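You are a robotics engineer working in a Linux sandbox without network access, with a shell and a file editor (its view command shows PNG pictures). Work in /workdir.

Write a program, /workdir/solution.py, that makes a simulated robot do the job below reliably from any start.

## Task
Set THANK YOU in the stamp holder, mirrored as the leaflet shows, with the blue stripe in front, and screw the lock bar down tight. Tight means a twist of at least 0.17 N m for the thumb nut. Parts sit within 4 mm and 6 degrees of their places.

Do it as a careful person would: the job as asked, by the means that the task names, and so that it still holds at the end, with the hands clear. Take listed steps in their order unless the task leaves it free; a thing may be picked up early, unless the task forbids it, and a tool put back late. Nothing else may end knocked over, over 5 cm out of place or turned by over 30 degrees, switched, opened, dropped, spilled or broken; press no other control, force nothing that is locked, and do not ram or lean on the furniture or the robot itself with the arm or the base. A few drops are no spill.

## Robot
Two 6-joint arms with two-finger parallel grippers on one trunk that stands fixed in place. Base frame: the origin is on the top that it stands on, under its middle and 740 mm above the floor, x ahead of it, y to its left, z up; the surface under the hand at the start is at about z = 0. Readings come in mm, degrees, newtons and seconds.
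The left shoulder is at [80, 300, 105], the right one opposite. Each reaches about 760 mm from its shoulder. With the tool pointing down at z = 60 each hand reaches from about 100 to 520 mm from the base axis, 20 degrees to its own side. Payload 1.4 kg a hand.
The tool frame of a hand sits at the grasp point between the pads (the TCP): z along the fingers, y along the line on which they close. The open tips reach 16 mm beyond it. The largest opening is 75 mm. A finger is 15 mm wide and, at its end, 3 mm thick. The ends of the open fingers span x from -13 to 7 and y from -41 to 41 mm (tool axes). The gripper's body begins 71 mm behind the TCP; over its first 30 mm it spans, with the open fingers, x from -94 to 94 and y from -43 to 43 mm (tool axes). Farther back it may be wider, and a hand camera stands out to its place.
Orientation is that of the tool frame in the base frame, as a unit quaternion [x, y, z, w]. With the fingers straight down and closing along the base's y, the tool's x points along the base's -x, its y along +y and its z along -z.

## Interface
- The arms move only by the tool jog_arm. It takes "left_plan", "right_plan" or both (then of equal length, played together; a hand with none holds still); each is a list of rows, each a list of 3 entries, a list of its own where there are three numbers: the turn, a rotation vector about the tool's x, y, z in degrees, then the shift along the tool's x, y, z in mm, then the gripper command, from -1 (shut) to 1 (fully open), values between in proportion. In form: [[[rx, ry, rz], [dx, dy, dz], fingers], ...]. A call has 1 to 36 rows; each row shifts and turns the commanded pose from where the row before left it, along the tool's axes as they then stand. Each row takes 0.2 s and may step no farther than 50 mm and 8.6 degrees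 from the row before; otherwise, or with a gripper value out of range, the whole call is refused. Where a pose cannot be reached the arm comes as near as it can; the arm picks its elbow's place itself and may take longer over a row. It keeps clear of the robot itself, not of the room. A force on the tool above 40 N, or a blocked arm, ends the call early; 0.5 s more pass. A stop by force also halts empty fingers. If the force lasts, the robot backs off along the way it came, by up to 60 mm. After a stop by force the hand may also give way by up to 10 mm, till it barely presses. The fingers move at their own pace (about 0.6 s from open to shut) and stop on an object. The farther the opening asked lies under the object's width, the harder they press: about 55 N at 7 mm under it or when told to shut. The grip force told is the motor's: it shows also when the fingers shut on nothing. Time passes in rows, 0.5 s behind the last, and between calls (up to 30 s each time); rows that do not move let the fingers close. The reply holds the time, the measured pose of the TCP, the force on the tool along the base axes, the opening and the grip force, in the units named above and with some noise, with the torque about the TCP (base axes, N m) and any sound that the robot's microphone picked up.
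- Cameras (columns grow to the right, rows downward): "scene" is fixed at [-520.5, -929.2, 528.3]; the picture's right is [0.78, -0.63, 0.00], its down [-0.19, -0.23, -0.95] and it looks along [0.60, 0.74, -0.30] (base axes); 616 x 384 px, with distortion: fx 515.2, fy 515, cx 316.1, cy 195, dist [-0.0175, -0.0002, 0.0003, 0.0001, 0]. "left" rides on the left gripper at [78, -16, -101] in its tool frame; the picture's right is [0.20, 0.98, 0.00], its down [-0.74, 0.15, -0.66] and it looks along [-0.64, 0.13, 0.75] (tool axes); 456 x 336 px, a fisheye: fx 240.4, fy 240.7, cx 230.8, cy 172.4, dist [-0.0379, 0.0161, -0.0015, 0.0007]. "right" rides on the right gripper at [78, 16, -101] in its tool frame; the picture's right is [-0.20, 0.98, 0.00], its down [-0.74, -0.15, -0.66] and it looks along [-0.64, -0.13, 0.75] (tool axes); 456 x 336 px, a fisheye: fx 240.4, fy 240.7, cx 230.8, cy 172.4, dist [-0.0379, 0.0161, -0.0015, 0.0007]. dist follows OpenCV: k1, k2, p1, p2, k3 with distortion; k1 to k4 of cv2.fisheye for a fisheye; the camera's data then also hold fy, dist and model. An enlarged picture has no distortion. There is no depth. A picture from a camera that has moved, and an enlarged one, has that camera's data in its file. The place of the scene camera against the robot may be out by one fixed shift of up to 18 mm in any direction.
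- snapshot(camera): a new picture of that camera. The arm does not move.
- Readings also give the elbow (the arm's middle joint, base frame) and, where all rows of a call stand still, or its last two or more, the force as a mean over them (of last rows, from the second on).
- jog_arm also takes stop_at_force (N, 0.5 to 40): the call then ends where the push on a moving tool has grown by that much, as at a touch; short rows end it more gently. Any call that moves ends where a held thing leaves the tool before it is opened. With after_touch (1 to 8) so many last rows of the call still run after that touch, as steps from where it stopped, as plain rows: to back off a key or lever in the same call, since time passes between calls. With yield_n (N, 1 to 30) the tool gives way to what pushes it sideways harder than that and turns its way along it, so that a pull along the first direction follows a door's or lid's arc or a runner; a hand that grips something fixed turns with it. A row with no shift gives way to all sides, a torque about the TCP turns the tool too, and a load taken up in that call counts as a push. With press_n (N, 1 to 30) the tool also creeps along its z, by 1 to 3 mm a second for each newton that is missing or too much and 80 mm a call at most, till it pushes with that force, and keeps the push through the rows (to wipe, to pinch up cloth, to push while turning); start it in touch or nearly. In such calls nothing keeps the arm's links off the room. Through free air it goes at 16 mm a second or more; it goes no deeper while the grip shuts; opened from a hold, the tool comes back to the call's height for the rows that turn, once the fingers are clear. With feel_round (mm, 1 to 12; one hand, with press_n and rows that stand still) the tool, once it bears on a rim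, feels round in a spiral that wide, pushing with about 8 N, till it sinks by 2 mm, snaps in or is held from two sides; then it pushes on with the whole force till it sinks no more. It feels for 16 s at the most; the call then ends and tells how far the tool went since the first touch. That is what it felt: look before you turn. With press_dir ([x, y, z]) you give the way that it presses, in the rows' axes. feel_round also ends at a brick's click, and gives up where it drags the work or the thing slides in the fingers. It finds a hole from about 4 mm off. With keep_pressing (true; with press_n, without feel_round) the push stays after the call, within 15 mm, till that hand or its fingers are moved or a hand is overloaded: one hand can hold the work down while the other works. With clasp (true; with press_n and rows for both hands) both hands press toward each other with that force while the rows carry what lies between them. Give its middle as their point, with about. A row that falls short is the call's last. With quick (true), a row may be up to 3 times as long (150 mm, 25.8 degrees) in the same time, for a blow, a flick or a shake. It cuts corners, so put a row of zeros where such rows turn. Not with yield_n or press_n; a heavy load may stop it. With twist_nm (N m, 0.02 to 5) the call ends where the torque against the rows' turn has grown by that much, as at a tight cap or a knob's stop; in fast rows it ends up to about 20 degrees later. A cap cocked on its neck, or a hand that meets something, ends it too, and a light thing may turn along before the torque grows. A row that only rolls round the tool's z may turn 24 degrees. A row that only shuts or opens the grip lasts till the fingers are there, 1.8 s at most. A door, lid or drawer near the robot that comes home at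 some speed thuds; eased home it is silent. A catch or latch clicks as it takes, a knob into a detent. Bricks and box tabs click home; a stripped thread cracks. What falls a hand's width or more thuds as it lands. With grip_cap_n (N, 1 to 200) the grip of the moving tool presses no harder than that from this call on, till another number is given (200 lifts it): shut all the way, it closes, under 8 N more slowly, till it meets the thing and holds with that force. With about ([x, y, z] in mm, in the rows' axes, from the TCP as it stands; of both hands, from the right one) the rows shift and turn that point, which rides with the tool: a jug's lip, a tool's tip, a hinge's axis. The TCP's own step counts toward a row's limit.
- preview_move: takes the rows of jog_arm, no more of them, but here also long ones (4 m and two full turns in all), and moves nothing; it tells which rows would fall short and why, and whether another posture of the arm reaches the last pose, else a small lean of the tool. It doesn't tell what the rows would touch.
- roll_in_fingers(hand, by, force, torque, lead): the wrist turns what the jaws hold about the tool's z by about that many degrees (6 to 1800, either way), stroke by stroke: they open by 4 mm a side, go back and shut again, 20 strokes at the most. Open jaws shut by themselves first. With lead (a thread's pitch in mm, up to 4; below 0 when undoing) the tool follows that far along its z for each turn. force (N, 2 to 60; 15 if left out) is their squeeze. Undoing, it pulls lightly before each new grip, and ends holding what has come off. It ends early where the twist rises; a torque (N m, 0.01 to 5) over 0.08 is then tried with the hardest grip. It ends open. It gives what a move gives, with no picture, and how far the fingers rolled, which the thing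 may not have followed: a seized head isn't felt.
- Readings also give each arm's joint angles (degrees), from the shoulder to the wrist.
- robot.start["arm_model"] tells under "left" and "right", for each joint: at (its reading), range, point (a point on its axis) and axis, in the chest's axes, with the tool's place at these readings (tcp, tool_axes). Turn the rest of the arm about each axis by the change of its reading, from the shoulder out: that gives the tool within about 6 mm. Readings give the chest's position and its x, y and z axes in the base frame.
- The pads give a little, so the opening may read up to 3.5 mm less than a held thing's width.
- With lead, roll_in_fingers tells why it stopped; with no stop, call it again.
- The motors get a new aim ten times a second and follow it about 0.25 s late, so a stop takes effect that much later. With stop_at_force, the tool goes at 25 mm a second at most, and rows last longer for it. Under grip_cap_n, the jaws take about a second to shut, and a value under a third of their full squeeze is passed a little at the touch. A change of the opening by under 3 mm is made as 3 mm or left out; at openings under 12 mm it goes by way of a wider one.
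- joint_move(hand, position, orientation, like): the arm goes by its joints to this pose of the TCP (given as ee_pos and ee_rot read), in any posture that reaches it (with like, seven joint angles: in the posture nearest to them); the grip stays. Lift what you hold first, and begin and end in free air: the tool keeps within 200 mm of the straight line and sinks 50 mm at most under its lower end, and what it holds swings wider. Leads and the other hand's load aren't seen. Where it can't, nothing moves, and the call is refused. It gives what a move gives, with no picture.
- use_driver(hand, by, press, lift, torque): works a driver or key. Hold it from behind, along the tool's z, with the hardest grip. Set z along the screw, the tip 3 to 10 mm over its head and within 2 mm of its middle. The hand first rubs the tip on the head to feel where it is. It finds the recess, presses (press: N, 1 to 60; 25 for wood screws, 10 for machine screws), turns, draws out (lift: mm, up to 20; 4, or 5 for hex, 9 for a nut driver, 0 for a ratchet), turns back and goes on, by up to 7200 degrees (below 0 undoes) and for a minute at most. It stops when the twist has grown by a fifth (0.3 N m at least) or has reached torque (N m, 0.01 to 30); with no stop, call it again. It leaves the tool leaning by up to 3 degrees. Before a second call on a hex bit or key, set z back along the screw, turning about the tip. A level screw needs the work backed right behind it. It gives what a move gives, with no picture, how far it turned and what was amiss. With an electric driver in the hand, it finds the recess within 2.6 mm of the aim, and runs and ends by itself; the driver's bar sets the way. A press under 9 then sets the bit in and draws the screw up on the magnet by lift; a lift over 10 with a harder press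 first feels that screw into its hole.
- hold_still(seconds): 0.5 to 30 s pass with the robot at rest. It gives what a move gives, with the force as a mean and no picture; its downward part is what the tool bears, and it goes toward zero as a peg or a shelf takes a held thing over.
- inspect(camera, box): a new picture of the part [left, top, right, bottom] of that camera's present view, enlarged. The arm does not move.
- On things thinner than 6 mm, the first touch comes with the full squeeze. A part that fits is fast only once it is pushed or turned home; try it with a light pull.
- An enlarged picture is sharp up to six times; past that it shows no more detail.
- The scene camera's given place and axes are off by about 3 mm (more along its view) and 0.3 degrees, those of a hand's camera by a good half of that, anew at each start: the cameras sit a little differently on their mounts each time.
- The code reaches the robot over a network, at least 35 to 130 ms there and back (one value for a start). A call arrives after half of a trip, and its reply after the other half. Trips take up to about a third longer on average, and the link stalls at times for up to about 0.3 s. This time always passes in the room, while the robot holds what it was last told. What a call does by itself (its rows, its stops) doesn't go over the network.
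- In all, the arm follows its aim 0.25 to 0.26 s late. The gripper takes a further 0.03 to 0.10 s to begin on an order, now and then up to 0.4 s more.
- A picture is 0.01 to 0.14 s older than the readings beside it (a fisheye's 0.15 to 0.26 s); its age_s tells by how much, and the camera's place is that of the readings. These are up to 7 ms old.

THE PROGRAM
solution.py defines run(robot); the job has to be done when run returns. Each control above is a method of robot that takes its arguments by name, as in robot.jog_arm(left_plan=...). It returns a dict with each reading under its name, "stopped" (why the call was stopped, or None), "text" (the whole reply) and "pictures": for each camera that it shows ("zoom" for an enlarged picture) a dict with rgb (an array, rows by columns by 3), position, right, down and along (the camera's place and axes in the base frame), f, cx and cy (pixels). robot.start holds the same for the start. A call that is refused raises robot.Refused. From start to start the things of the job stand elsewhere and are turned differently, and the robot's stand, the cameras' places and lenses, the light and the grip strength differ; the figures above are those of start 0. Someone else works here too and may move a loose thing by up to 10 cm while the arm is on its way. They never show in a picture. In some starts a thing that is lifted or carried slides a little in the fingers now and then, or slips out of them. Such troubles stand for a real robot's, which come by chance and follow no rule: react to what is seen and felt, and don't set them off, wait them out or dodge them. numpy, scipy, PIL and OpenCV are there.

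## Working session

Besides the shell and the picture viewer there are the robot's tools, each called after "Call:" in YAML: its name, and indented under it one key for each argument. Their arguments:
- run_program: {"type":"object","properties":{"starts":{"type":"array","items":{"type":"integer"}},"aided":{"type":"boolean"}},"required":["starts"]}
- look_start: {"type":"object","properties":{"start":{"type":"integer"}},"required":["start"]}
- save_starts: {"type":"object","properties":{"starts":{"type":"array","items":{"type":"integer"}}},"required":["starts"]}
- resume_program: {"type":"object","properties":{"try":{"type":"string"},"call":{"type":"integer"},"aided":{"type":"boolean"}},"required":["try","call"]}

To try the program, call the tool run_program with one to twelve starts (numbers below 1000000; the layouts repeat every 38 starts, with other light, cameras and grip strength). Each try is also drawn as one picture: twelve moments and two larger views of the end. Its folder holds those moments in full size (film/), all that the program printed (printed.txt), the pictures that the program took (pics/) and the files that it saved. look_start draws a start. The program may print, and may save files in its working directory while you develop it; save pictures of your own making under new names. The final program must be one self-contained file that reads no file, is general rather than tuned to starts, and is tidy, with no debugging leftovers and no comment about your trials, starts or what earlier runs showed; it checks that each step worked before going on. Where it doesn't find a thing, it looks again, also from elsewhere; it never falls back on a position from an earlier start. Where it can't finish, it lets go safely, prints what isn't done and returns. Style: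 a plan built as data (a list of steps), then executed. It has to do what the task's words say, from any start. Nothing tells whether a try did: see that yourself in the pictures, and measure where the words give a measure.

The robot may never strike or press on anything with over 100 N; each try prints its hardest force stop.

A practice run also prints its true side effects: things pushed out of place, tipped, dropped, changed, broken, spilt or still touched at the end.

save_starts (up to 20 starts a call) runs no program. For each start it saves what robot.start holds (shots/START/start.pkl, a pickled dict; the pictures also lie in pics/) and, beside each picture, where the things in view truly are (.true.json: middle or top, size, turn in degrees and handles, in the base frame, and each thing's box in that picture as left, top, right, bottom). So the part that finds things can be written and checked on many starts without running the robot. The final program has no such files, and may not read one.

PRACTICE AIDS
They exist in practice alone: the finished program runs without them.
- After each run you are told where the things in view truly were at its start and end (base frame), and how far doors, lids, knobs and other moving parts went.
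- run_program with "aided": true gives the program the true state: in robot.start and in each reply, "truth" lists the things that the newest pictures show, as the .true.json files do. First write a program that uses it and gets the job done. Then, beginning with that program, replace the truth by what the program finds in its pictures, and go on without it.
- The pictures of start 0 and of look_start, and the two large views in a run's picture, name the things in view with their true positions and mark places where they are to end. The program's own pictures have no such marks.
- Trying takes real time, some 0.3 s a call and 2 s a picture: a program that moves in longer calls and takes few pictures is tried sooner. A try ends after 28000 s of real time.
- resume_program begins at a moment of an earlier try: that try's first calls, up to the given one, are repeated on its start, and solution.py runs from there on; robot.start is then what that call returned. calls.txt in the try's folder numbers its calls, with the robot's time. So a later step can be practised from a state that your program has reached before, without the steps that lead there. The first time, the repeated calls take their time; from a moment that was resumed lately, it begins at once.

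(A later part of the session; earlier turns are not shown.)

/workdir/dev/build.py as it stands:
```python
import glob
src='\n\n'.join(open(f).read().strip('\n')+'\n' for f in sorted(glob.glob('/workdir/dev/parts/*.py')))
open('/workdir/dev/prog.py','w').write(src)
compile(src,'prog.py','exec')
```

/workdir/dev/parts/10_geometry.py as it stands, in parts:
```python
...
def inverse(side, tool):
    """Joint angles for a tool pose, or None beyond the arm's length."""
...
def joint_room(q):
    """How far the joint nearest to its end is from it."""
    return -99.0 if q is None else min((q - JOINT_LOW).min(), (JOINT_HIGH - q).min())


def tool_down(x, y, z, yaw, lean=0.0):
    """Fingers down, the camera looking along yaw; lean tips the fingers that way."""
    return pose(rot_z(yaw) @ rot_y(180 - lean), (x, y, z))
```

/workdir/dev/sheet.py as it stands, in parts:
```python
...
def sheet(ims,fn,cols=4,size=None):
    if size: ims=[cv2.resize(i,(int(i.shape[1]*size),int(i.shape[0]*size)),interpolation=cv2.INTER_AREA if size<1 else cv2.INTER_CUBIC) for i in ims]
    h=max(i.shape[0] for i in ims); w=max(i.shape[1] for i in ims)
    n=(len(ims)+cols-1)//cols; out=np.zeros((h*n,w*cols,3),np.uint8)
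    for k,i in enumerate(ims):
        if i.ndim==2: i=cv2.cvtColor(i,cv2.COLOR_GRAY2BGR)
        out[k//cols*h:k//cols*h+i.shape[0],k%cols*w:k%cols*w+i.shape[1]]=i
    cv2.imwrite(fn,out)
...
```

```bash
cd /workdir && cat dev/vis.py && cat dev/ex.py && cat dev/logw.py && cat dev/sheet.py && cat tab.py
```

```text
import numpy as np, cv2
from scipy.spatial.transform import Rotation as Rot
from kin import *
def inv(T):
    return T_(T[:3,:3].T,-T[:3,:3].T@T[:3,3])
def ap(T,P): return np.asarray(P,float)@T[:3,:3].T+T[:3,3]
def twist(d): return T_(Rot.from_rotvec(np.radians(d[:3])).as_matrix(),d[3:6])
def untw(T): return np.r_[np.degrees(Rot.from_matrix(T[:3,:3]).as_rotvec()),T[:3,3]]
class View:
    def __init__(s,pic):
        s.rgb=pic['rgb']; s.f,s.cx,s.cy=pic['f'],pic['cx'],pic['cy']
        s.read=T_(Rot.from_matrix(np.array([pic['right'],pic['down'],pic['along']]).T).as_matrix(),pic['position'])
        s.h,s.w=s.rgb.shape[:2]
        s.log=np.log(cv2.GaussianBlur(s.rgb.astype(np.float32),(0,0),0.7)+8)
    def px(s,X): return X[...,:2]/np.maximum(X[...,2:],1e-3)*s.f+[s.cx,s.cy]
    def sample(s,img,uv):
        sh=uv.shape[:-1]; uv=uv.reshape(-1,sh[-1],2).astype(np.float32)
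        return cv2.remap(img,uv,None,cv2.INTER_CUBIC,borderMode=cv2.BORDER_REPLICATE).reshape(sh+img.shape[2:])
def hidden(P,eye,boxes):
    """boxes: (T, lo, hi)"""
    out=np.zeros(len(P),bool)
    for T,lo,hi in boxes:
        Ti=inv(T); a=ap(Ti,P); d=ap(Ti,eye)-a; d=np.where(abs(d)<1e-9,1e-9,d)
        t0,t1=(np.array(lo)-a)/d,(np.array(hi)-a)/d
        out|=np.maximum(np.minimum(t0,t1).max(1),0)<np.minimum(np.maximum(t0,t1).min(1),1)
    return out
def seg(a,b,step=3,trim=1.5):
    a,b=np.array(a,float),np.array(b,float); L=np.linalg.norm(b-a); d=(b-a)/L; n=max(2,int(L/step))
    return a+np.linspace(trim,L-trim,n)[:,None]*d,np.tile(d,(n,1))
FINGER=[(16,-7,6,3),(-10,-19,8,8),(-30,-29,10,15),(-50,-45,13,24),(-72,-94,18,34)]
def finger_mask(v,Tct,width,grow=1.5):
    m=np.zeros((v.h,v.w),np.uint8)
    for s in(-1,1):
        for a,b in zip(FINGER,FINGER[1:]):
            P=[[x,s*(width/2+t),z+(grow if z>0 else 0)] for z,x0,x1,th in(a,b) for x in(x0-grow,x1+grow) for t in(-grow,th+grow)]
            uv=np.clip(v.px(ap(Tct,P)),-5000,5000)
            cv2.fillConvexPoly(m,cv2.convexHull(uv.round().astype(np.int32)),1)
    return m
HD=dict(bx=90,yf=-51.8,yb=44.85,zb=10,z0=0.,sx=40.05,s0=-50.45,s1=-42.6,zs=10.7,wo=57.05,wi=51.1,wyo=39.8,wyi=34.07,zw=20.65,ry=9.0,rx=82.7,zr=15.85)
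LOOK=dict(plate=np.array([2.3,.3,-1.7]),blue=np.array([.5,.1,-.5]),rim=np.array([.33,.34,.33]),wood=np.array([-1,0,1.]))
def holder_boxes(d):
    B=[([-d['bx'],d['yf'],d['z0']],[d['bx'],d['yb'],d['zb']]),([-d['rx'],-d['ry'],0],[d['rx'],d['ry'],d['zr']])]
    for s in(-1,1):
        a,b=sorted([s*d['wyi'],s*d['wyo']]); B.append(([-d['wo'],a,0],[d['wo'],b,d['zw']]))
        for t in(-1,1):
            x0,x1=sorted([t*d['wi'],t*d['wo']]); a,b=sorted([s*d['ry'],s*d['wyo']]); B.append(([x0,a,0],[x1,b,d['zw']]))
    B=[(np.eye(4),np.array(a)+.25,np.array(b)-.25) for a,b in B]
    return B+[(np.eye(4),[s*72-5,-5,0],[s*72+5,5,39]) for s in(-1,1)]
def box_edges(lo,hi,eye):
    """(a,b,outward,n visible faces)"""
    lh=np.array([lo,hi],float); out=[]
    for ax in range(3):
        i,j=(ax+1)%3,(ax+2)%3
        for si in(0,1):
            for sj in(0,1):
                seen=int((eye[i]-lh[si,i])*(2*si-1)>0)+int((eye[j]-lh[sj,j])*(2*sj-1)>0)
                a=np.zeros(3);a[i],a[j]=lh[si,i],lh[sj,j];b=a.copy();a[ax],b[ax]=lh[:,ax]
                o=np.zeros(3);o[i],o[j]=2*si-1,2*sj-1
                out.append((a,b,o,seen))
    return out
def holder_segs(eye,d,fine=True):
    S=[(a,b,o,'plate') for a,b,o,n in box_edges([-d['bx'],d['yf'],d['z0']],[d['bx'],d['yb'],d['zb']],eye) if n==1]
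    sx,s0,s1,z=d['sx'],d['s0'],d['s1'],d['zs']
    S+=[([-sx,s0,z],[sx,s0,z],[0,-1,0],'blue'),([-sx,s1,z],[sx,s1,z],[0,1,0],'blue')]+[([s*sx,s0,z],[s*sx,s1,z],[s,0,0],'blue') for s in(-1,1)]
    if fine:
        wi,wyi,ry,zw,zr=d['wi'],d['wyi'],d['ry'],d['zw'],d['zr']
        for s in(-1,1):
            S+=[([-wi,s*wyi,zw],[wi,s*wyi,zw],[0,s,0],'rim'),([-wi,s*ry,zr],[wi,s*ry,zr],[0,-s,0],'rim')]+[([t*wi,s*ry,zw],[t*wi,s*wyi,zw],[t,0,0],'rim') for t in(-1,1)]
    return S
def spread(S,step=3,counts=None):
    P,D,O,W,I=[],[],[],[],[]
    for k,(a,b,o,look) in enumerate(S):
        a,b=np.array(a,float),np.array(b,float); L=np.linalg.norm(b-a); n=counts[k] if counts is not None else max(3,int(L/step))
        P.append(a+np.linspace(1.2,L-1.2,n)[:,None]*(b-a)/L); D+=[(b-a)/L]*n; O+=[o]*n; W+=[LOOK[look]]*n; I+=[k]*n
    return np.vstack(P),np.array(D),np.array(O,float),np.array(W),np.array(I)
def find_edges(v,T,P,D,O,W,reach,mask=None,floor=.02):
    X=ap(T,P); uv=v.px(X); t=v.px(X+.1*D@T[:3,:3].T)-uv; t/=np.linalg.norm(t,axis=1)[:,None]+1e-9
    n=t[:,::-1]*[1,-1]; n*=np.sign(((v.px(X+.1*O@T[:3,:3].T)-uv)*n).sum(1)+1e-12)[:,None]
    st=.5 if reach<8 else 1.; k=int(1/st); s=np.arange(-reach-1-st,reach+1+st*1.5,st)
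    G=uv[:,None]+s[:,None]*n[:,None]
    prof=sum(v.sample(v.log,G+a*t[:,None]) for a in(-2,-1,0,1,2))/5
    r=np.einsum('nkc,nc->nk',prof[:,2*k:]-prof[:,:-2*k],W); s=s[k:-k]; G=G[:,k:-k]
    free=(G>2).all(2)&(G<[v.w-3,v.h-3]).all(2)
    if mask is not None:
        Gi=np.clip(G.round().astype(int),0,[v.w-1,v.h-1]); free&=mask[Gi[...,1],Gi[...,0]]==0
    peak=(r[:,1:-1]>=r[:,:-2])&(r[:,1:-1]>r[:,2:])&free[:,:-2]&free[:,2:]
    j=(np.where(peak,r[:,1:-1],0)*np.exp(-.5*(s[1:-1]/reach)**2)).argmax(1); i=np.arange(len(P))
    a,b,c=r[i,j],r[i,j+1],r[i,j+2]; off=s[j+1]+st*np.clip(.5*(a-c)/np.minimum(a-2*b+c,-1e-9),-1,1)
    inview=free[:,len(s)//2]&(X[:,2]>10)
    return uv+off[:,None]*n,n,inview&peak[i,j]&(b>floor),inview,b
def jac(v,T,P,n):
    X=ap(T,P); g=np.c_[n*v.f/X[:,2:],-(n*X[:,:2]).sum(1)*v.f/X[:,2]**2]@T[:3,:3]
    return np.c_[np.cross(P,g)*np.pi/180,g]
def fit(v,T,model,reaches,prior,mask=None,boxes=(),step=3):
    T0=T; Lp=np.diag(1/np.array(prior,float)**2)
    for reach in reaches:
        eye=inv(T)[:3,3]; P,D,O,W,I=spread(model(eye,reach),step); k=~hidden(P,eye,boxes); P,D,O,W,I=P[k],D[k],O[k],W[k],I[k]
        uv,n,ok,inview,b=find_edges(v,T,P,D,O,W,reach,mask)
        Pk,uk,nk=P[ok],uv[ok],n[ok]
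        for c in np.geomspace(reach*.7,max(.5,reach/8),6):
            e=((uk-v.px(ap(T,Pk)))*nk).sum(1); J=jac(v,T,Pk,nk); w=1/(1+(e/c)**2)**2/max(c,1)**2*np.minimum(b[ok]/.1,1)
            H=J.T@(J*w[:,None]); T=T@twist(np.linalg.solve(H+Lp,J.T@(w*e)-Lp@untw(inv(T0)@T)))
    e=((uk-v.px(ap(T,Pk)))*nk).sum(1)
    return dict(T=T,H=H,score=(abs(e)<1).sum()/max(inview.sum(),1),n=int((abs(e)<1).sum()),P=P,uv=uv,nrm=n,ok=ok,I=I,e=e,b=b,inview=inview)
def draw(v,f,sc=1,mask=None):
    im=cv2.resize(v.rgb[:,:,::-1],None,fx=sc,fy=sc,interpolation=cv2.INTER_CUBIC)
    uv=v.px(ap(f['T'],f['P'])); good=np.zeros(len(uv),bool); good[f['ok']]=abs(f['e'])<1
    for p,g,iv in zip(uv,good,f['inview']):
        if iv: cv2.circle(im,tuple(((p+.5)*sc-.5).round().astype(int).tolist()),1,(0,255,0) if g else (0,0,255),-1)
    if mask is not None:
        cv2.drawContours(im,cv2.findContours(cv2.resize(mask,None,fx=sc,fy=sc),cv2.RETR_LIST,cv2.CHAIN_APPROX_SIMPLE)[0],-1,(255,0,255),1)
    return im
from kin import *
from logw import Log
np.set_printoptions(precision=2,suppress=True,linewidth=200)
CAM={'left':np.array([78,-16,-101.]),'right':np.array([78,16,-101.])}
def project(pic,P):
    P=np.atleast_2d(P)-pic['position']; x,y,z=P@pic['right'],P@pic['down'],P@pic['along']
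    if pic.get('model')=='fisheye':
        r=np.hypot(x,y); t=np.arctan2(r,z); k=pic['dist']; d=t*(1+k[0]*t**2+k[1]*t**4+k[2]*t**6+k[3]*t**8)/np.maximum(r,1e-9)
        return np.c_[pic['f']*x*d+pic['cx'],pic['fy']*y*d+pic['cy']]
    return np.c_[pic['f']*x/z+pic['cx'],pic['f']*y/z+pic['cy']]
class Arm:
    def __init__(s,robot,h):
        s.r=robot; s.h=h; s.C=None; s.g=1
    def jm(s,T):
        r=s.r.joint_move(hand=s.h,position=T[:3,3].tolist(),orientation=Rot.from_matrix(T[:3,:3]).as_quat().tolist()); s.C=T; s.last=r; return r
    def go(s,Ts,**k):
        r=s.r.jog_arm(**{s.h+'_plan':rows(s.C,Ts,s.g)},**k); s.C=Ts[-1]; s.last=r; return r
    def line(s,T,step=25,ang=8,**k):
        D=Rot.from_matrix(s.C[:3,:3].T@T[:3,:3]).as_rotvec(); d=T[:3,3]-s.C[:3,3]
        n=int(max(np.linalg.norm(d)/step,np.degrees(np.linalg.norm(D))/ang))+1
        Ts=[T_(s.C[:3,:3]@Rot.from_rotvec(D*i/n).as_matrix(),s.C[:3,3]+d*i/n) for i in range(1,n+1)]
        for i in range(0,n,36): r=s.go(Ts[i:i+36],**k)
        return r
    def zoom(s,P,half):
        pic=s.r.snapshot(camera=s.h)['pictures'][s.h]; u,v=project(pic,P)[0]
        b=[int(max(0,u-half)),int(max(0,v-half)),int(min(456,u+half)),int(min(336,v+half))]
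        r=s.r.inspect(camera=s.h,box=b); print(b,r['text'],r['pictures']['zoom']['rgb'].shape); return r
MOUNT={}
for _h,_s in SIDE.items():
    MOUNT[_h]=None
def mount(robot_start,h):
    p=robot_start['pictures'][h]; C=T_(Rot.from_matrix(np.array([p['right'],p['down'],p['along']]).T).as_matrix(),p['position'])
    return np.linalg.inv(fk(h,np.delete(robot_start['arm_model'][h]['at'],2)))@C
def boxfor(robot,h,Ttool,P,margin=10):
    C=Ttool@mount(robot.start,h); pic=dict(robot.start['pictures'][h]); pic.update(position=C[:3,3],right=C[:3,0],down=C[:3,1],along=C[:3,2])
    uv=project(pic,P); lo=np.clip(uv.min(0)-margin,0,[440,320]); hi=np.clip(uv.max(0)+margin,lo+16,[456,336])
    return [int(lo[0]),int(lo[1]),int(hi[0]),int(hi[1])]
def truth(r,name): return [t for t in r['truth'] if t['name']==name]
def okq(q,m=3): return q is not None and (q>LO+m).all() and (q<HI-m).all()
def jpath(a,q1,step=40,ang=7):
    q0=ik(a.h,a.C); n=1
    while True:
        Ts=[fk(a.h,q0+(q1-q0)*i/n) for i in range(1,n+1)]; rr=rows(a.C,Ts,1)
        if max(np.linalg.norm(r[0]) for r in rr)<ang and max(np.linalg.norm(r[1]) for r in rr)<step: return Ts
        n+=1
import pickle,time
class Log:
    def __init__(s,robot):
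        s.r=robot; s.start=robot.start; s.Refused=robot.Refused; s.log=[('start',{},robot.start,None)]; s.tag=None
    def __getattr__(s,n):
        def f(**k):
            r=getattr(s.r,n)(**k); s.log.append((n,k,r,s.tag)); return r
        return f
    def save(s): pickle.dump(s.log,open('log.pkl','wb'))
import cv2,sys,glob,numpy as np
def sheet(ims,fn,cols=4,size=None):
    if size: ims=[cv2.resize(i,(int(i.shape[1]*size),int(i.shape[0]*size)),interpolation=cv2.INTER_AREA if size<1 else cv2.INTER_CUBIC) for i in ims]
    h=max(i.shape[0] for i in ims); w=max(i.shape[1] for i in ims)
    n=(len(ims)+cols-1)//cols; out=np.zeros((h*n,w*cols,3),np.uint8)
    for k,i in enumerate(ims):
        if i.ndim==2: i=cv2.cvtColor(i,cv2.COLOR_GRAY2BGR)
        out[k//cols*h:k//cols*h+i.shape[0],k%cols*w:k%cols*w+i.shape[1]]=i
    cv2.imwrite(fn,out)
if __name__=='__main__':
    fs=sys.argv[3:]; ims=[]
    for f in fs:
        i=cv2.imread(f); cv2.putText(i,f.split('/')[-1][:-4],(3,14),0,0.45,(0,0,255),1); ims.append(i)
    sheet(ims,sys.argv[1],int(sys.argv[2]))
import json,sys,glob,pickle
for s in map(int,sys.argv[1:]):
    T={}
    for c in ['scene','left','right']:
        for t in json.load(open(f'shots/{s}/pics/000_{c}.true.json'))['things']:
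            T[(t['name'],tuple(t['centre']))]=t
    d=pickle.load(open(f'shots/{s}/start.pkl','rb'))
    print('==',s,d['pictures']['scene']['position'],d['pictures']['scene']['f'],d['pictures']['scene']['rgb'].shape,d['pictures']['left']['f'],d['pictures']['left']['rgb'].shape, d['left_ee_pos'],d['right_ee_pos'])
    print('; '.join(f"{k[0].replace('letter ','').replace(' block','')} {int(t['centre'][0])},{int(t['centre'][1])},{int(t['centre'][2])} y{int(t['yaw'])}"+(f" tilt{t['tilt']}" if t['tilt'] else '')+(f" {t['size']}" if 'block' not in k[0] or t['size']!=[20,24,33] else '') for k,t in sorted(T.items())))
```

View /workdir/start0/pics/000_scene.png

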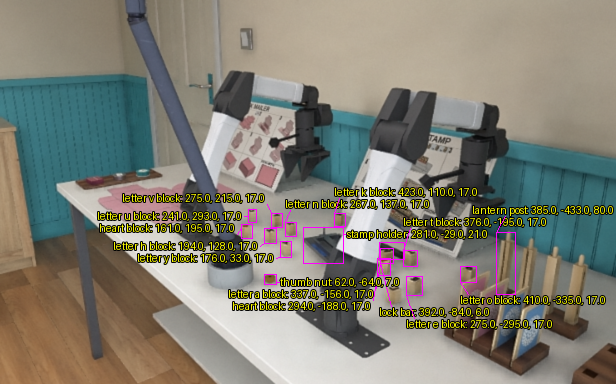

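```bash
cd /workdir && python tab.py 0 1 2 4 9 28 31 | cut -c1-1100; ls runs; ls runs/007_start9/pics | head -50; cat dev/kin.py; cat dev/cal4.py
```

```text
== 0 [-520.5 -929.2  528.3] 515.2 (384, 616, 3) 240.4 (336, 456, 3) [398.7, 294.0, 112.4] [398.2, -293.7, 121.3]
heart 161,195,17 y-11; heart 294,-188,17 y23; lantern post 385,-433,80 y90 [18.0, 18.0, 149.0]; a 337,-156,17 y85; e 275,-295,17 y-87; h 194,128,17 y-5; k 423,110,17 y116; n 267,137,17 y168; o 410,-335,17 y3; t 376,-195,17 y177; u 241,293,17 y-25; v 275,215,17 y-89; y 176,33,17 y-17; lock bar 392,-84,6 y-92 [164.0, 18.0, 12.0]; stamp holder 281,-29,21 y-105 [180.0, 97.0, 42.0]; thumb nut 62,-64,7 y60 [25.0, 25.0, 13.0]
== 1 [  18.6 1108.6  431.6] 515.2 (384, 616, 3) 240.4 (336, 456, 3) [398.2, 293.3, 113.3] [398.8, -294.5, 122.1]
heart 201,-108,17 y169; heart 471,207,17 y138; lantern post 435,-383,80 y90 [18.0, 18.0, 149.0]; a 169,-11,17 y137; h 154,246,17 y-128; k 499,35,17 y131; n 326,186,17 y-161; o 330,-285,17 y110; t 231,96,17 y121; u 381,286,17 y-30; v 325,265,17 y-89; y 501,-36,17 y-129; lock bar 455,10,6 y-88 [164.0, 18.0, 12.0]; stamp holder 368,20,21 y96 [180.0, 97.0, 42.0]; thumb nut 404,-144,7 y-138 [25.0, 25.0, 13.0]; thumb nut 476,-161,7 y-42 [25.0, 25.0, 13.0]
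== 2 [ 131.6  -13.5 1000.4] 390.8 (384, 616, 3) 240.4 (336, 456, 3) [398.3, 293.5, 112.8] [397.5, -294.0, 122.0]
heart 168,145,17 y-86; heart 200,311,17 y57; lantern post 435,-383,80 y90 [18.0, 18.0, 149.0]; a 392,-115,17 y-168; h 395,299,17 y131; k 424,151,17 y38; n 233,-80,17 y-108; o 149,-134,17 y48; t 348,-326,17 y63; u 197,-13,17 y-86; v 325,265,17 y-89; y 455,-190,17 y177; lock bar 464,-40,6 y87 [164.0, 18.0, 12.0]; stamp holder 331,49,21 y-81 [180.0, 97.0, 42.0]; thumb nut 282,-99,7 y132 [25.0, 25.0, 13.0]; thumb nut 481,75,7 y62 [25.0, 25.0, 13.0]
== 4 [-583.3 -821.6  418. ] 515.2 (384, 616, 3) 240.4 (336, 456, 3) [397.8, 292.5, 106.4] [397.6, -294.2, 121.4]
heart 248,129,17 y78; lantern post 385,-431,80 y90 [18.0, 18.0, 149.0]; lantern post 385,-383,80 y90 [18.0, 18.0, 149.0]; a 277,-135,17 y-134; h 269,207,17 y90; k 104,-62,17 y-28; n 352,257,17 y-15; o 378,-225,17 y-36; t 151,45,17 y79; u 154,85,17 y-177; v 275,265,17 y-89; y 309,-190,17 y132; lock bar 404,51,6 y69 [164.0, 18.0, 12.0]; stamp holder 294,5,21 y-93 [180.0, 97.0, 42.0]; thumb nut 159,-80,7 y-24 [25.0, 25.0, 13.0]; thumb nut 203,81,7 y142 [25.0, 25.0, 13.0]
== 9 [ 53.3 163.  931.4] 430.9 (384, 616, 3) 240.4 (336, 456, 3) [399.4, 293.1, 110.2] [389.7, -220.2, 126.5]
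heart 109,51,17 y-7; heart 292,154,17 y-97; lantern post 385,-333,80 y90 [18.0, 18.0, 149.0]; a 225,-119,17 y112; h 111,135,17 y-26; k 338,182,17 y64; n 408,246,17 y-119; o 43,-104,17 y117; t 416,-83,17 y-168; u 254,196,17 y127; v 275,315,17 y-89; y 404,-142,17 y-178; lock bar 391,30,6 y57 [164.0, 18.0, 12.0]; stamp holder 261,19,21 y-97 [180.0, 97.0, 42.0]; thumb nut 123,-119,7 y-177 [25.0, 25.0, 13.0]; thumb nut 356,-221,7 y26 [25.0, 25.0, 13.0]
== 28 [-331.4 -598.6  586. ] 454.2 (384, 616, 3) 240.4 (336, 456, 3) [187.9, 630.7, 105.3] [399.0, -294.0, 120.8]
heart 46,678,17 y-106; heart 63,620,17 y-37; lantern post 385,-77,80 y-90 [18.0, 18.0, 149.0]; a 223,118,17 y91; h 385,669,17 y44; k 188,655,17 y73; n 217,701,17 y-7; o 231,476,17 y143; t 218,424,17 y149; u 296,625,17 y16; v 275,715,17 y-89; y 259,342,17 y-92; lock bar 426,445,6 y-96 [164.0, 18.0, 12.0]; stamp holder 321,482,21 y85 [180.0, 97.0, 42.0]; thumb nut 192,368,7 y49 [25.0, 25.0, 13.0]; thumb nut 328,302,7 y8 [25.0, 25.0, 13.0]
== 31 [ 100.  -783.9  323.1] 515.2 (384, 616, 3) 240.4 (336, 456, 3) [398.2, 293.9, 114.4] [397.4, -294.1, 122.6]
heart 165,-58,17 y-146; heart 219,-59,17 y38; lantern post 435,-383,80 y90 [18.0, 18.0, 149.0]; a 157,75,17 y-162; h 313,338,17 y-162; k 378,206,17 y174; n 325,209,17 y3; o 342,-193,17 y-175; t 133,-203,17 y35; u 432,232,17 y112; v 325,265,17 y-89; y 366,-100,17 y-82; lock bar 478,50,6 y-100 [164.0, 18.0, 12.0]; stamp holder 331,37,21 y-1 [180.0, 97.0, 42.0]; thumb nut 295,-59,7 y68 [25.0, 25.0, 13.0]; thumb nut 445,-218,7 y-143 [25.0, 25.0, 13.0]
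002_start1
004_start9
005_start9
006_start9
007_start9
008_start0
008_start17
008_start4
008_start9
009_start9
010_start9
011_start9
012_start9
013_start4
000_left.json
000_left.png
000_right.json
000_right.png
000_scene.json
000_scene.png
004_left.json
004_left.png
005_zoom.json
005_zoom.png
009_left.json
009_left.png
010_zoom.json
010_zoom.png
014_left.json
014_left.png
015_zoom.json
015_zoom.png
018_left.json
018_left.png
019_zoom.json
019_zoom.png
023_left.json
023_left.png
024_zoom.json
024_zoom.png
027_left.json
027_left.png
028_zoom.json
028_zoom.png
032_left.json
032_left.png
033_zoom.json
033_zoom.png
034_left.json
034_left.png
035_zoom.json
035_zoom.png
036_left.json
036_left.png
037_zoom.json
037_zoom.png
042_left.json
042_left.png
043_zoom.json
043_zoom.png
044_left.json
044_left.png
045_zoom.json
045_zoom.png
import numpy as np
from scipy.spatial.transform import Rotation as Rot
SIDE={'left':1,'right':-1}
def rx(a): c,s=np.cos(np.radians(a)),np.sin(np.radians(a)); return np.array([[1,0,0],[0,c,-s],[0,s,c]])
def ry(a): c,s=np.cos(np.radians(a)),np.sin(np.radians(a)); return np.array([[c,0,s],[0,1,0],[-s,0,c]])
def rz(a): c,s=np.cos(np.radians(a)),np.sin(np.radians(a)); return np.array([[c,-s,0],[s,c,0],[0,0,1]])
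L1,L2,BEND,L3=264.0,np.hypot(245,60),np.degrees(np.arctan2(60,245)),74.0
TOOL=np.array([44.0,0,166.4])
LO=np.array([-148,-88,2,-88,2,-118.]);HI=np.array([173,118,175,88,178,118.])
def T_(R,p):
    T=np.eye(4);T[:3,:3]=R;T[:3,3]=p;return T
def fk(hand,q):
    s=SIDE[hand]; A=rz(-s*q[0]); P=q[1]+q[2]+q[3]
    loc=np.array([20,0,105.])+L1*ry(q[1])[:,2]+L2*ry(q[1]+q[2]-BEND)[:,2]+L3*ry(P)[:,2]
    R=A@ry(P)@rx(-s*(q[4]-90))@rz(-s*q[5])
    return T_(R,np.array([60,300.*s,0])+A@loc+R@TOOL)
def ik(hand,T):
    s=SIDE[hand]; R=T[:3,:3]; W=T[:3,3]-R@TOOL-[60,300.*s,0]
    az=np.degrees(np.arctan2(W[1],W[0])); M=rz(-az)@R
    a=-np.degrees(np.arcsin(np.clip(M[1,2],-1,1))); P=np.degrees(np.arctan2(M[0,2],M[2,2]))%360; b=np.degrees(np.arctan2(M[1,0],M[1,1]))
    v=rz(-az)@W-[20,0,105.]-L3*ry(P)[:,2]; d=np.hypot(v[0],v[2])
    c=(d*d-L1*L1-L2*L2)/(2*L1*L2)
    if abs(c)>1: return None
    e=np.arccos(c); q2=np.degrees(np.arctan2(v[0],v[2])-np.arctan2(L2*np.sin(e),L1+L2*np.cos(e))); q3=np.degrees(e)+BEND
    return np.array([-s*az,q2,q3,P-q2-q3,90-s*a,-s*b])
def meas(r,hand): return T_(Rot.from_quat(r[hand+'_ee_rot']).as_matrix(),r[hand+'_ee_pos'])
def qread(r,hand): return np.delete(np.array(r[hand+'_joint angles']),2)
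def down(x,y,z,yaw=0,tilt=0): return T_(rz(yaw)@ry(180+tilt),[x,y,z])
def rows(T0,Ts,g):
    out=[]
    for T in Ts:
        D=np.linalg.inv(T0)@T
        out.append([np.degrees(Rot.from_matrix(D[:3,:3]).as_rotvec()).tolist(),D[:3,3].tolist(),g]); T0=T
    return out
import sys; sys.path.insert(0,'/workdir/dev')
from vis import *; from ex import *
import pickle
from scipy.optimize import least_squares
np.set_printoptions(precision=2,suppress=True,linewidth=220)
data=[d for d in pickle.load(open('/workdir/dev/cal3.pkl','rb')) if d['score']>.72]
def fkx(hand,q,e):
    s=SIDE[hand]; A=rz(-s*q[0]); P=q[1]+q[2]+q[3]
    loc=np.array([20+e[0],e[4],105.])+(L1+e[1])*ry(q[1])[:,2]+(L2+e[2])*ry(q[1]+q[2]-BEND)[:,2]+(L3+e[3])*ry(P)[:,2]
    R=A@ry(P)@rx(-s*(q[4]-90))@rz(-s*q[5])
    return T_(R,np.array([60,300.*s,0])+A@loc+R@TOOL)
def arms(d):
    q=d['qm']; a=np.sin(np.radians(q[1])); b=np.sin(np.radians(q[1]+q[2]-BEND)); c=np.sin(np.radians(q[1]+q[2]+q[3]))
    return np.array([0,a*.6+b*.4+.15*c-.6,b-.9+c*.3,c,np.sin(np.radians(q[4]-90)),0])
BL={'off':6,'mount':6,'hold':3,'base':6,'link':5,'flex':6,'lash':6,'gain':6,'c2':12}
SIG={'off':[5]*6,'mount':[.2]*3+[2]*3,'hold':[.4]*3,'base':[1]*3+[5]*3,'link':[3]*5,'flex':[3]*6,'lash':[1]*6,'gain':[2]*6,'c2':[1]*12}
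class R_: pass
def gn(res,x,n):
    for it in range(3):
        e=res(x); J=np.array([(res(x+1e-4*v)-e)/1e-4 for v in np.eye(n)]).T; dx=np.zeros(n)
        for k in range(10):
            ee=e+J@dx; w=np.r_[np.repeat(1/(1+(ee[:-n].reshape(-1,6)**2).sum(1)/4),6),np.ones(n)]
            dx=-np.linalg.solve(J.T@(J*w[:,None]),J.T@(w*e))
        x=x+dx
    r=R_(); r.x=x; r.fun=res(x); return r
def run(terms,show=()):
  tot=[]
  for s in(9,0,4,17):
    for h in SIDE:
        G=[d for d in data if d['s']==s and d['h']==h]; qmean=np.mean([d['qm'] for d in G],0)
        def un(x):
            p={k:np.zeros(n) for k,n in BL.items()}; i=0
            for k in terms: p[k]=x[i:i+BL[k]]; i+=BL[k]
            return p
        def res(x):
            p=un(x); B=T_(np.eye(3),[60,300*SIDE[h],0]); B=B@twist(p['base'])@inv(B); o=[]
            for d in G:
                q=d['qm']+p['off']+p['flex']*arms(d)+p['lash']*np.tanh((d['q']-d['qm']-[0,-.5,-.3,0,0,0])/.3)+p['gain']*np.radians(d['qm']-qmean)+p['c2'][:6]*np.sin(2*np.radians(d['qm']))+p['c2'][6:]*np.cos(2*np.radians(d['qm']))
                o.append(untw(inv(d['T'])@inv(B@fkx(h,q,p['link'])@d['M']@twist(p['mount']))@d['Htrue']@twist([0,0,*p['hold'],0]))*[3,3,3,1,1,1])
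            return np.r_[np.concatenate(o),.5*x/np.concatenate([SIG[k] for k in terms])]
        n=sum(BL[k] for k in terms); r=gn(res,np.zeros(n),n)
        e=r.fun[:-n].reshape(-1,6)/[3,3,3,1,1,1]; tot.append(e)
        if show: print(s,h,*[un(r.x)[k] for k in show])
  print(terms,1.48*np.median(abs(np.vstack(tot)),0))
b=['off','mount','hold','lash']
run(b,['off','mount','lash'])
run(b+['base'],['base'])
run(b+['flex'],['flex','mount'])
run(b+['link'])
run(b+['gain'])
run(b+['c2'])
run(b+['base','flex'],['off','base','flex','mount'])
run(b+['base','flex','link','gain','c2'])
```

```bash
cd /workdir && cat solution.py; cat dev/cal3.py; cat dev/plot.py; cat runs/013_start4/printed.txt | head -30; cat shots/0/pics/000_left.json; python -c "
import pickle
d=pickle.load(open('shots/0/start.pkl','rb'))
print({k:(v if k not in ('pictures',) else None) for k,v in d.items()})"
```

```text
import sys; sys.path.insert(0,'/workdir/dev')
from ex import *
def run(robot):
    robot=Log(robot); rng=np.random.default_rng(0); out=[]
    d=np.array([.55,1.1,.85,.8,.6,.9])
    for h,T in(('left',down(320,20,110,-90)),('right',down(240,-60,110,20))):
        a=Arm(robot,h); a.jm(down(330,200*SIDE[h],130,0)); a.line(T); q0=ik(h,T); print(q0)
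        def now(r): return ik(h,meas(r,h))
        g=np.array([0,.2,.2,0,0,0])
        for i in range(160):
            if i%8==0:
                q=now(a.last); q=now(a.jm(fk(h,q-g)))
            while True:
                n=1+i%2; s=np.where(abs(q-g-q0)>1.5,-np.sign(q-g-q0),rng.choice([-1,1],6)); u=s*d*(rng.uniform(1,5,6) if n==1 else rng.uniform(.8,3.2,6))*(rng.random(6)<.75)
                c=q-g; Ts=[fk(h,c+u)]*n+[fk(h,c)]; rr=rows(a.C,Ts,1)
                if max(np.linalg.norm(r[0]) for r in rr)<8.5 and max(np.linalg.norm(r[1]) for r in rr)<49: break
            r=a.go(Ts); q1=now(r); out.append(np.r_[SIDE[h],n,u,q1-q]); q=q1
        a.line(down(260,290*SIDE[h],150,0))
    np.save('pulse.npy',out)
import sys; sys.path.insert(0,'/workdir/dev')
from vis import *; from ex import *
import pickle
from scipy.optimize import least_squares
data=pickle.load(open('/workdir/dev/cal1.pkl','rb'))
for d in data:
    d['v']=View(d['pic']); d['qm']=ik(d['h'],d['v'].read@inv(d['M']))
def refit(d,T,reaches):
    v=d['v']; f=fit(v,T,lambda e,r:holder_segs(e,HD,r<6),reaches,[4,4,4,20,20,20],finger_mask(v,inv(d['M']),75,3),holder_boxes(HD))
    return f
def pred(x,d):
    return inv(fk(d['h'],d['qm']+x[:6])@d['M']@twist(x[6:12]))@d['Htrue']@twist([0,0,x[12],x[13],x[14],0])
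for s in(9,0,4,17):
  for h in SIDE:
    D=[d for d in data if d['s']==s and d['h']==h]
    for it in range(2):
        G=[d for d in D if d['score']>.72]
        def res(x): return np.r_[np.concatenate([untw(inv(d['T'])@pred(x,d))*[3,3,3,1,1,1] for d in G]),x/np.r_[[5]*6,[.2]*3,[2]*3,.4,.4,.4]]
        r=least_squares(res,np.zeros(15),loss='soft_l1'); x=r.x
        for d in D:
            f=refit(d,pred(x,d),[10,5,3,2]); f2=refit(d,d['T'],[3,2]); f=f if f['score']>f2['score'] else f2
            d.update(T=f['T'],H=f['H'],score=f['score'])
    print(s,h,len(G),x,'rms',r.fun[:-15].reshape(-1,6).std(0)/[3,3,3,1,1,1])
for d in data: del d['v']
pickle.dump(data,open('/workdir/dev/cal3.pkl','wb')); print(np.sort([d['score'] for d in data])[::20])
import numpy as np,cv2
COL=[(200,0,0),(0,0,220),(0,150,0),(0,140,220),(180,0,180),(100,100,100)]
def plot(series,title='',w=450,h=330,line=False):
    X=np.concatenate([s[0] for s in series]);Y=np.concatenate([s[1] for s in series]); im=np.full((h,w,3),255,np.uint8)
    x0,x1,y0,y1=X.min(),X.max()+1e-9,Y.min(),Y.max()+1e-9
    f=lambda x,y:(int(40+(x-x0)/(x1-x0)*(w-50)),int(h-20-(y-y0)/(y1-y0)*(h-40)))
    def ticks(a,b):
        s=10**np.floor(np.log10((b-a)/4)); s*=[1,2,5,10][int(np.searchsorted([1.5,3,7],(b-a)/5/s))]; return np.arange(np.ceil(a/s)*s,b,s)
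    for t in ticks(x0,x1): cv2.line(im,f(t,y0),f(t,y1),(220,)*3); cv2.putText(im,'%.4g'%round(t,6),(f(t,0)[0]-8,h-5),0,.35,0)
    for t in ticks(y0,y1): cv2.line(im,f(x0,t),f(x1,t),(220,)*3); cv2.putText(im,'%.4g'%round(t,6),(0,f(0,t)[1]),0,.35,0)
    for k,(xs,ys) in enumerate(series):
        p=[f(x,y) for x,y in zip(xs,ys)]
        for i,a in enumerate(p):
            cv2.circle(im,a,2,COL[k%6],-1)
            if line and i: cv2.line(im,p[i-1],a,COL[k%6])
    cv2.putText(im,title,(45,13),0,.45,0); return im
[ 51.25  33.15  65.07  81.78  90.   -38.75]
[49.05 14.4  91.7  73.9  90.   29.05]
{"position": [321.1, 278.8, 214.6], "right": [-0.207, 0.9783, -0.012], "down": [0.7425, 0.1651, 0.6492], "along": [0.6371, 0.1255, -0.7605], "f": 240.4, "cx": 230.8, "cy": 172.4, "fy": 240.7, "dist": [-0.0379, 0.0161, -0.0015, 0.0007], "model": "fisheye", "age_s": 0.191}{'stopped': None, 'text': 'clock: 0.0\nleft_ee_pos: [398.7, 294.0, 112.4]\nleft_ee_rot: [-0.003, 1.0, -0.007, -0.003]\nleft_force: [-1.1, -0.1, -0.1]\nleft_ft_torque: [0.02, 0.01, -0.01]\nleft_gripper_width: 74.9\nleft_grasp_force: 0.1\nleft_joint angles: [0.5, 25.2, 0.0, 76.7, 78.5, 89.2, 0.8]\nleft_elbow: [191.8, 299.2, 344.0]\nright_ee_pos: [398.2, -293.7, 121.3]\nright_ee_rot: [0.004, 1.0, 0.006, -0.01]\nright_force: [0.2, 1.0, 1.1]\nright_ft_torque: [0.01, -0.03, -0.01]\nright_gripper_width: 74.9\nright_grasp_force: 0.0\nright_joint angles: [0.6, 25.8, 0.0, 73.8, 81.4, 89.3, 1.1]\nright_elbow: [194.8, -298.9, 343.1]\nchest position: [-0.2, 0.0, 105.1]\nchest axes: [[1.0, 0.0, 0.0], [0.0, 1.0, 0.0], [0.0, 0.0, 1.0]]', 'clock': 0.0, 'left_ee_pos': [398.7, 294.0, 112.4], 'left_ee_rot': [-0.003, 1.0, -0.007, -0.003], 'left_force': [-1.1, -0.1, -0.1], 'left_ft_torque': [0.02, 0.01, -0.01], 'left_gripper_width': 74.9, 'left_grasp_force':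 0.1, 'left_joint angles': [0.5, 25.2, 0.0, 76.7, 78.5, 89.2, 0.8], 'left_elbow': [191.8, 299.2, 344.0], 'right_ee_pos': [398.2, -293.7, 121.3], 'right_ee_rot': [0.004, 1.0, 0.006, -0.01], 'right_force': [0.2, 1.0, 1.1], 'right_ft_torque': [0.01, -0.03, -0.01], 'right_gripper_width': 74.9, 'right_grasp_force': 0.0, 'right_joint angles': [0.6, 25.8, 0.0, 73.8, 81.4, 89.3, 1.1], 'right_elbow': [194.8, -298.9, 343.1], 'chest position': [-0.2, 0.0, 105.1], 'chest axes': [[1.0, 0.0, 0.0], [0.0, 1.0, 0.0], [0.0, 0.0, 1.0]], 'pictures': None, 'arm_model': {'left': {'at': [0.51, 25.15, 0.0, 76.73, 78.54, 89.2, 0.82], 'range': [[-148.0, 173.0], [-88.0, 118.0], [0.0, 0.0], [2.0, 175.0], [-88.0, 88.0], [2.0, 178.0], [-118.0, 118.0]], 'point': [[60.0, 300.0, -40.9], [80.0, 299.8, 0.0], [80.0, 299.8, 0.0], [192.2, 298.8, 239.0], [444.3, 296.5, 247.3], [483.2, 296.2, 173.0], [443.5, 296.1, 138.0]], 'axis': [[0.0, 0.0, -1.0], [0.0089, 1.0, 0.0], [0.0, 0.0, 0.0], [0.0089, 1.0, 0.0], [0.0089, 1.0, 0.0], [0.9999, -0.0089, -0.0074], [0.0076, 0.014, 0.9999]], 'slides': [False, False, False, False, False, False, False], 'tcp': [398.5, 294.0, 7.3], 'tool_axes': [[-1.0, -0.0054, 0.0076], [-0.0055, 0.9999, -0.0139], [-0.0076, -0.014, -0.9999]]}, 'right': {'at': [0.61, 25.85, 0.0, 73.79, 81.41, 89.27, 1.06], 'range': [[-148.0, 173.0], [-88.0, 118.0], [0.0, 0.0], [2.0, 175.0], [-88.0, 88.0], [2.0, 178.0], [-118.0, 118.0]], 'point': [[60.0, -300.0, -40.9], [80.0, -299.8, 0.0], [80.0, -299.8, 0.0], [195.1, -298.5, 237.6], [446.7, -295.9, 255.7], [484.8, -295.5, 181.0], [444.7, -295.4, 146.5]], 'axis': [[0.0, 0.0, 1.0], [-0.0107, 0.9999, 0.0], [0.0, 0.0, 0.0], [-0.0107, 0.9999, 0.0], [-0.0107, 0.9999, 0.0], [-0.9998, -0.0107, 0.0183], [-0.0184, 0.0125, -0.9998]], 'slides': [False, False, False, False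, False, False, False], 'tcp': [398.3, -293.5, 16.3], 'tool_axes': [[-0.9998, 0.0079, 0.0185], [0.0081, 0.9999, 0.0124], [-0.0184, 0.0125, -0.9998]]}}}
```

```bash
cd /workdir && python dev/sheet.py /tmp/a.png 4 runs/007_start9/pics/0{05,10,15,19,24,28,33,35,37,43,45}_zoom.png runs/007_start9/pics/004_left.png
```

```text
(no output)
```

View /tmp/a.png

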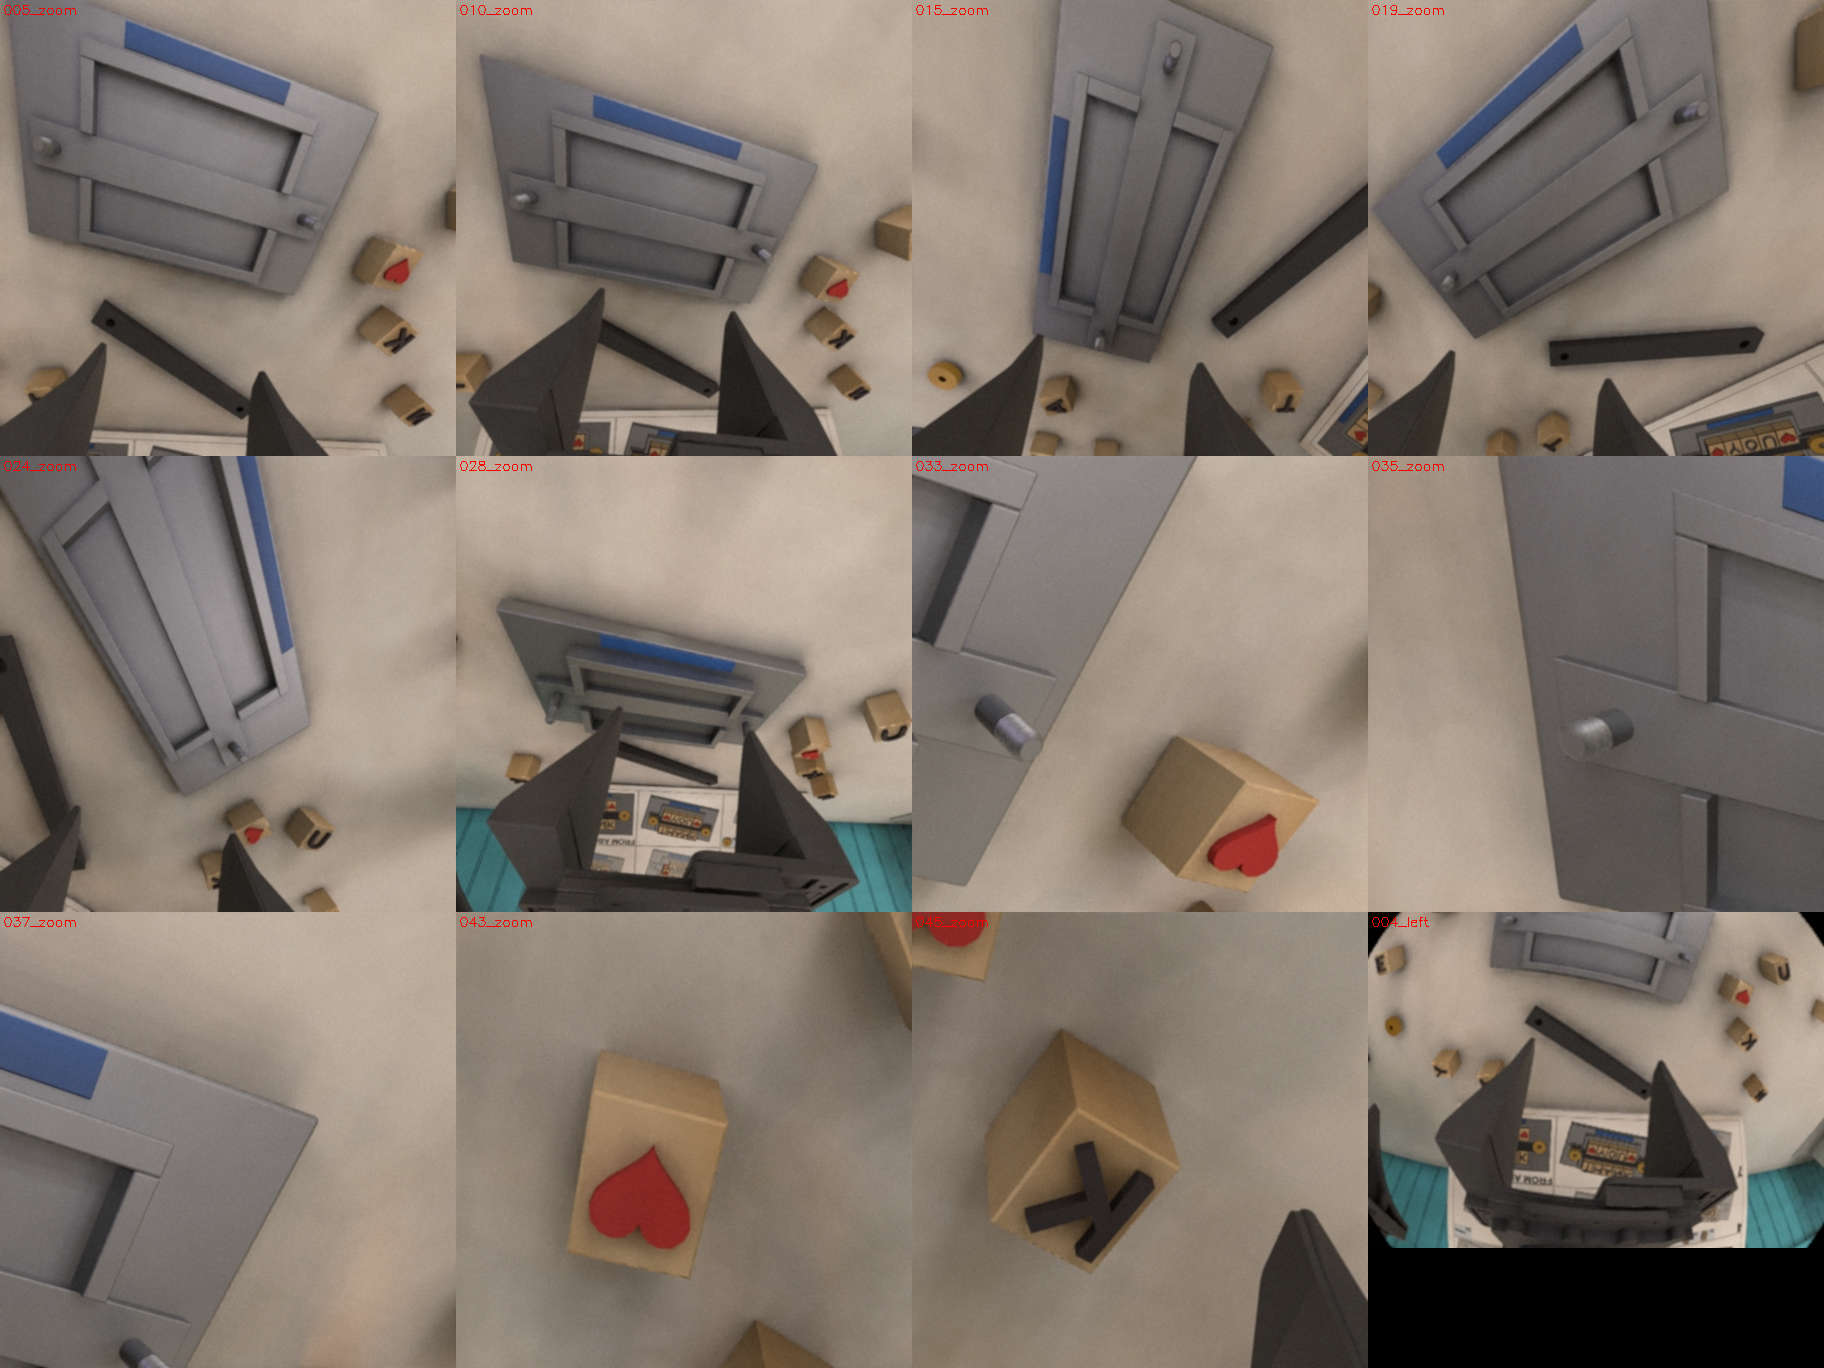

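```bash
cd /workdir && python dev/build.py && python - <<'E'
import sys; sys.path.insert(0,'dev')
from prog import *
np.set_printoptions(precision=1,suppress=True)
for lean in (-30,-15,0,15,30):
    print('lean',lean,end=': ')
    for z in (20,60,100,150,200,250):
        rs=[r for r in range(0,750,5) if joint_room(inverse(1,tool_down(60+r,300,z,0,lean)))>2]
        print(z,(rs[0],rs[-1]) if rs else None,end='  ')
    print()
import cv2,glob
from sheet import sheet
ims=[cv2.imread(f'shots/{s}/pics/000_scene.png') for s in (2,9,28,5,13,21)]
sheet(ims,'/tmp/a.png',3)
E
```

```text
lean -30: 20 (0, 280)  60 (0, 230)  100 None  150 None  200 None  250 None  
lean -15: 20 (0, 375)  60 (0, 340)  100 (55, 275)  150 None  200 None  250 None  
lean 0: 20 (0, 460)  60 (10, 435)  100 (45, 405)  150 (125, 325)  200 None  250 None  
lean 15: 20 (15, 530)  60 (25, 515)  100 (45, 495)  150 (80, 455)  200 (145, 390)  250 None  
lean 30: 20 (60, 595)  60 (50, 580)  100 (50, 565)  150 (60, 535)  200 (90, 500)  250 (145, 450)  
```

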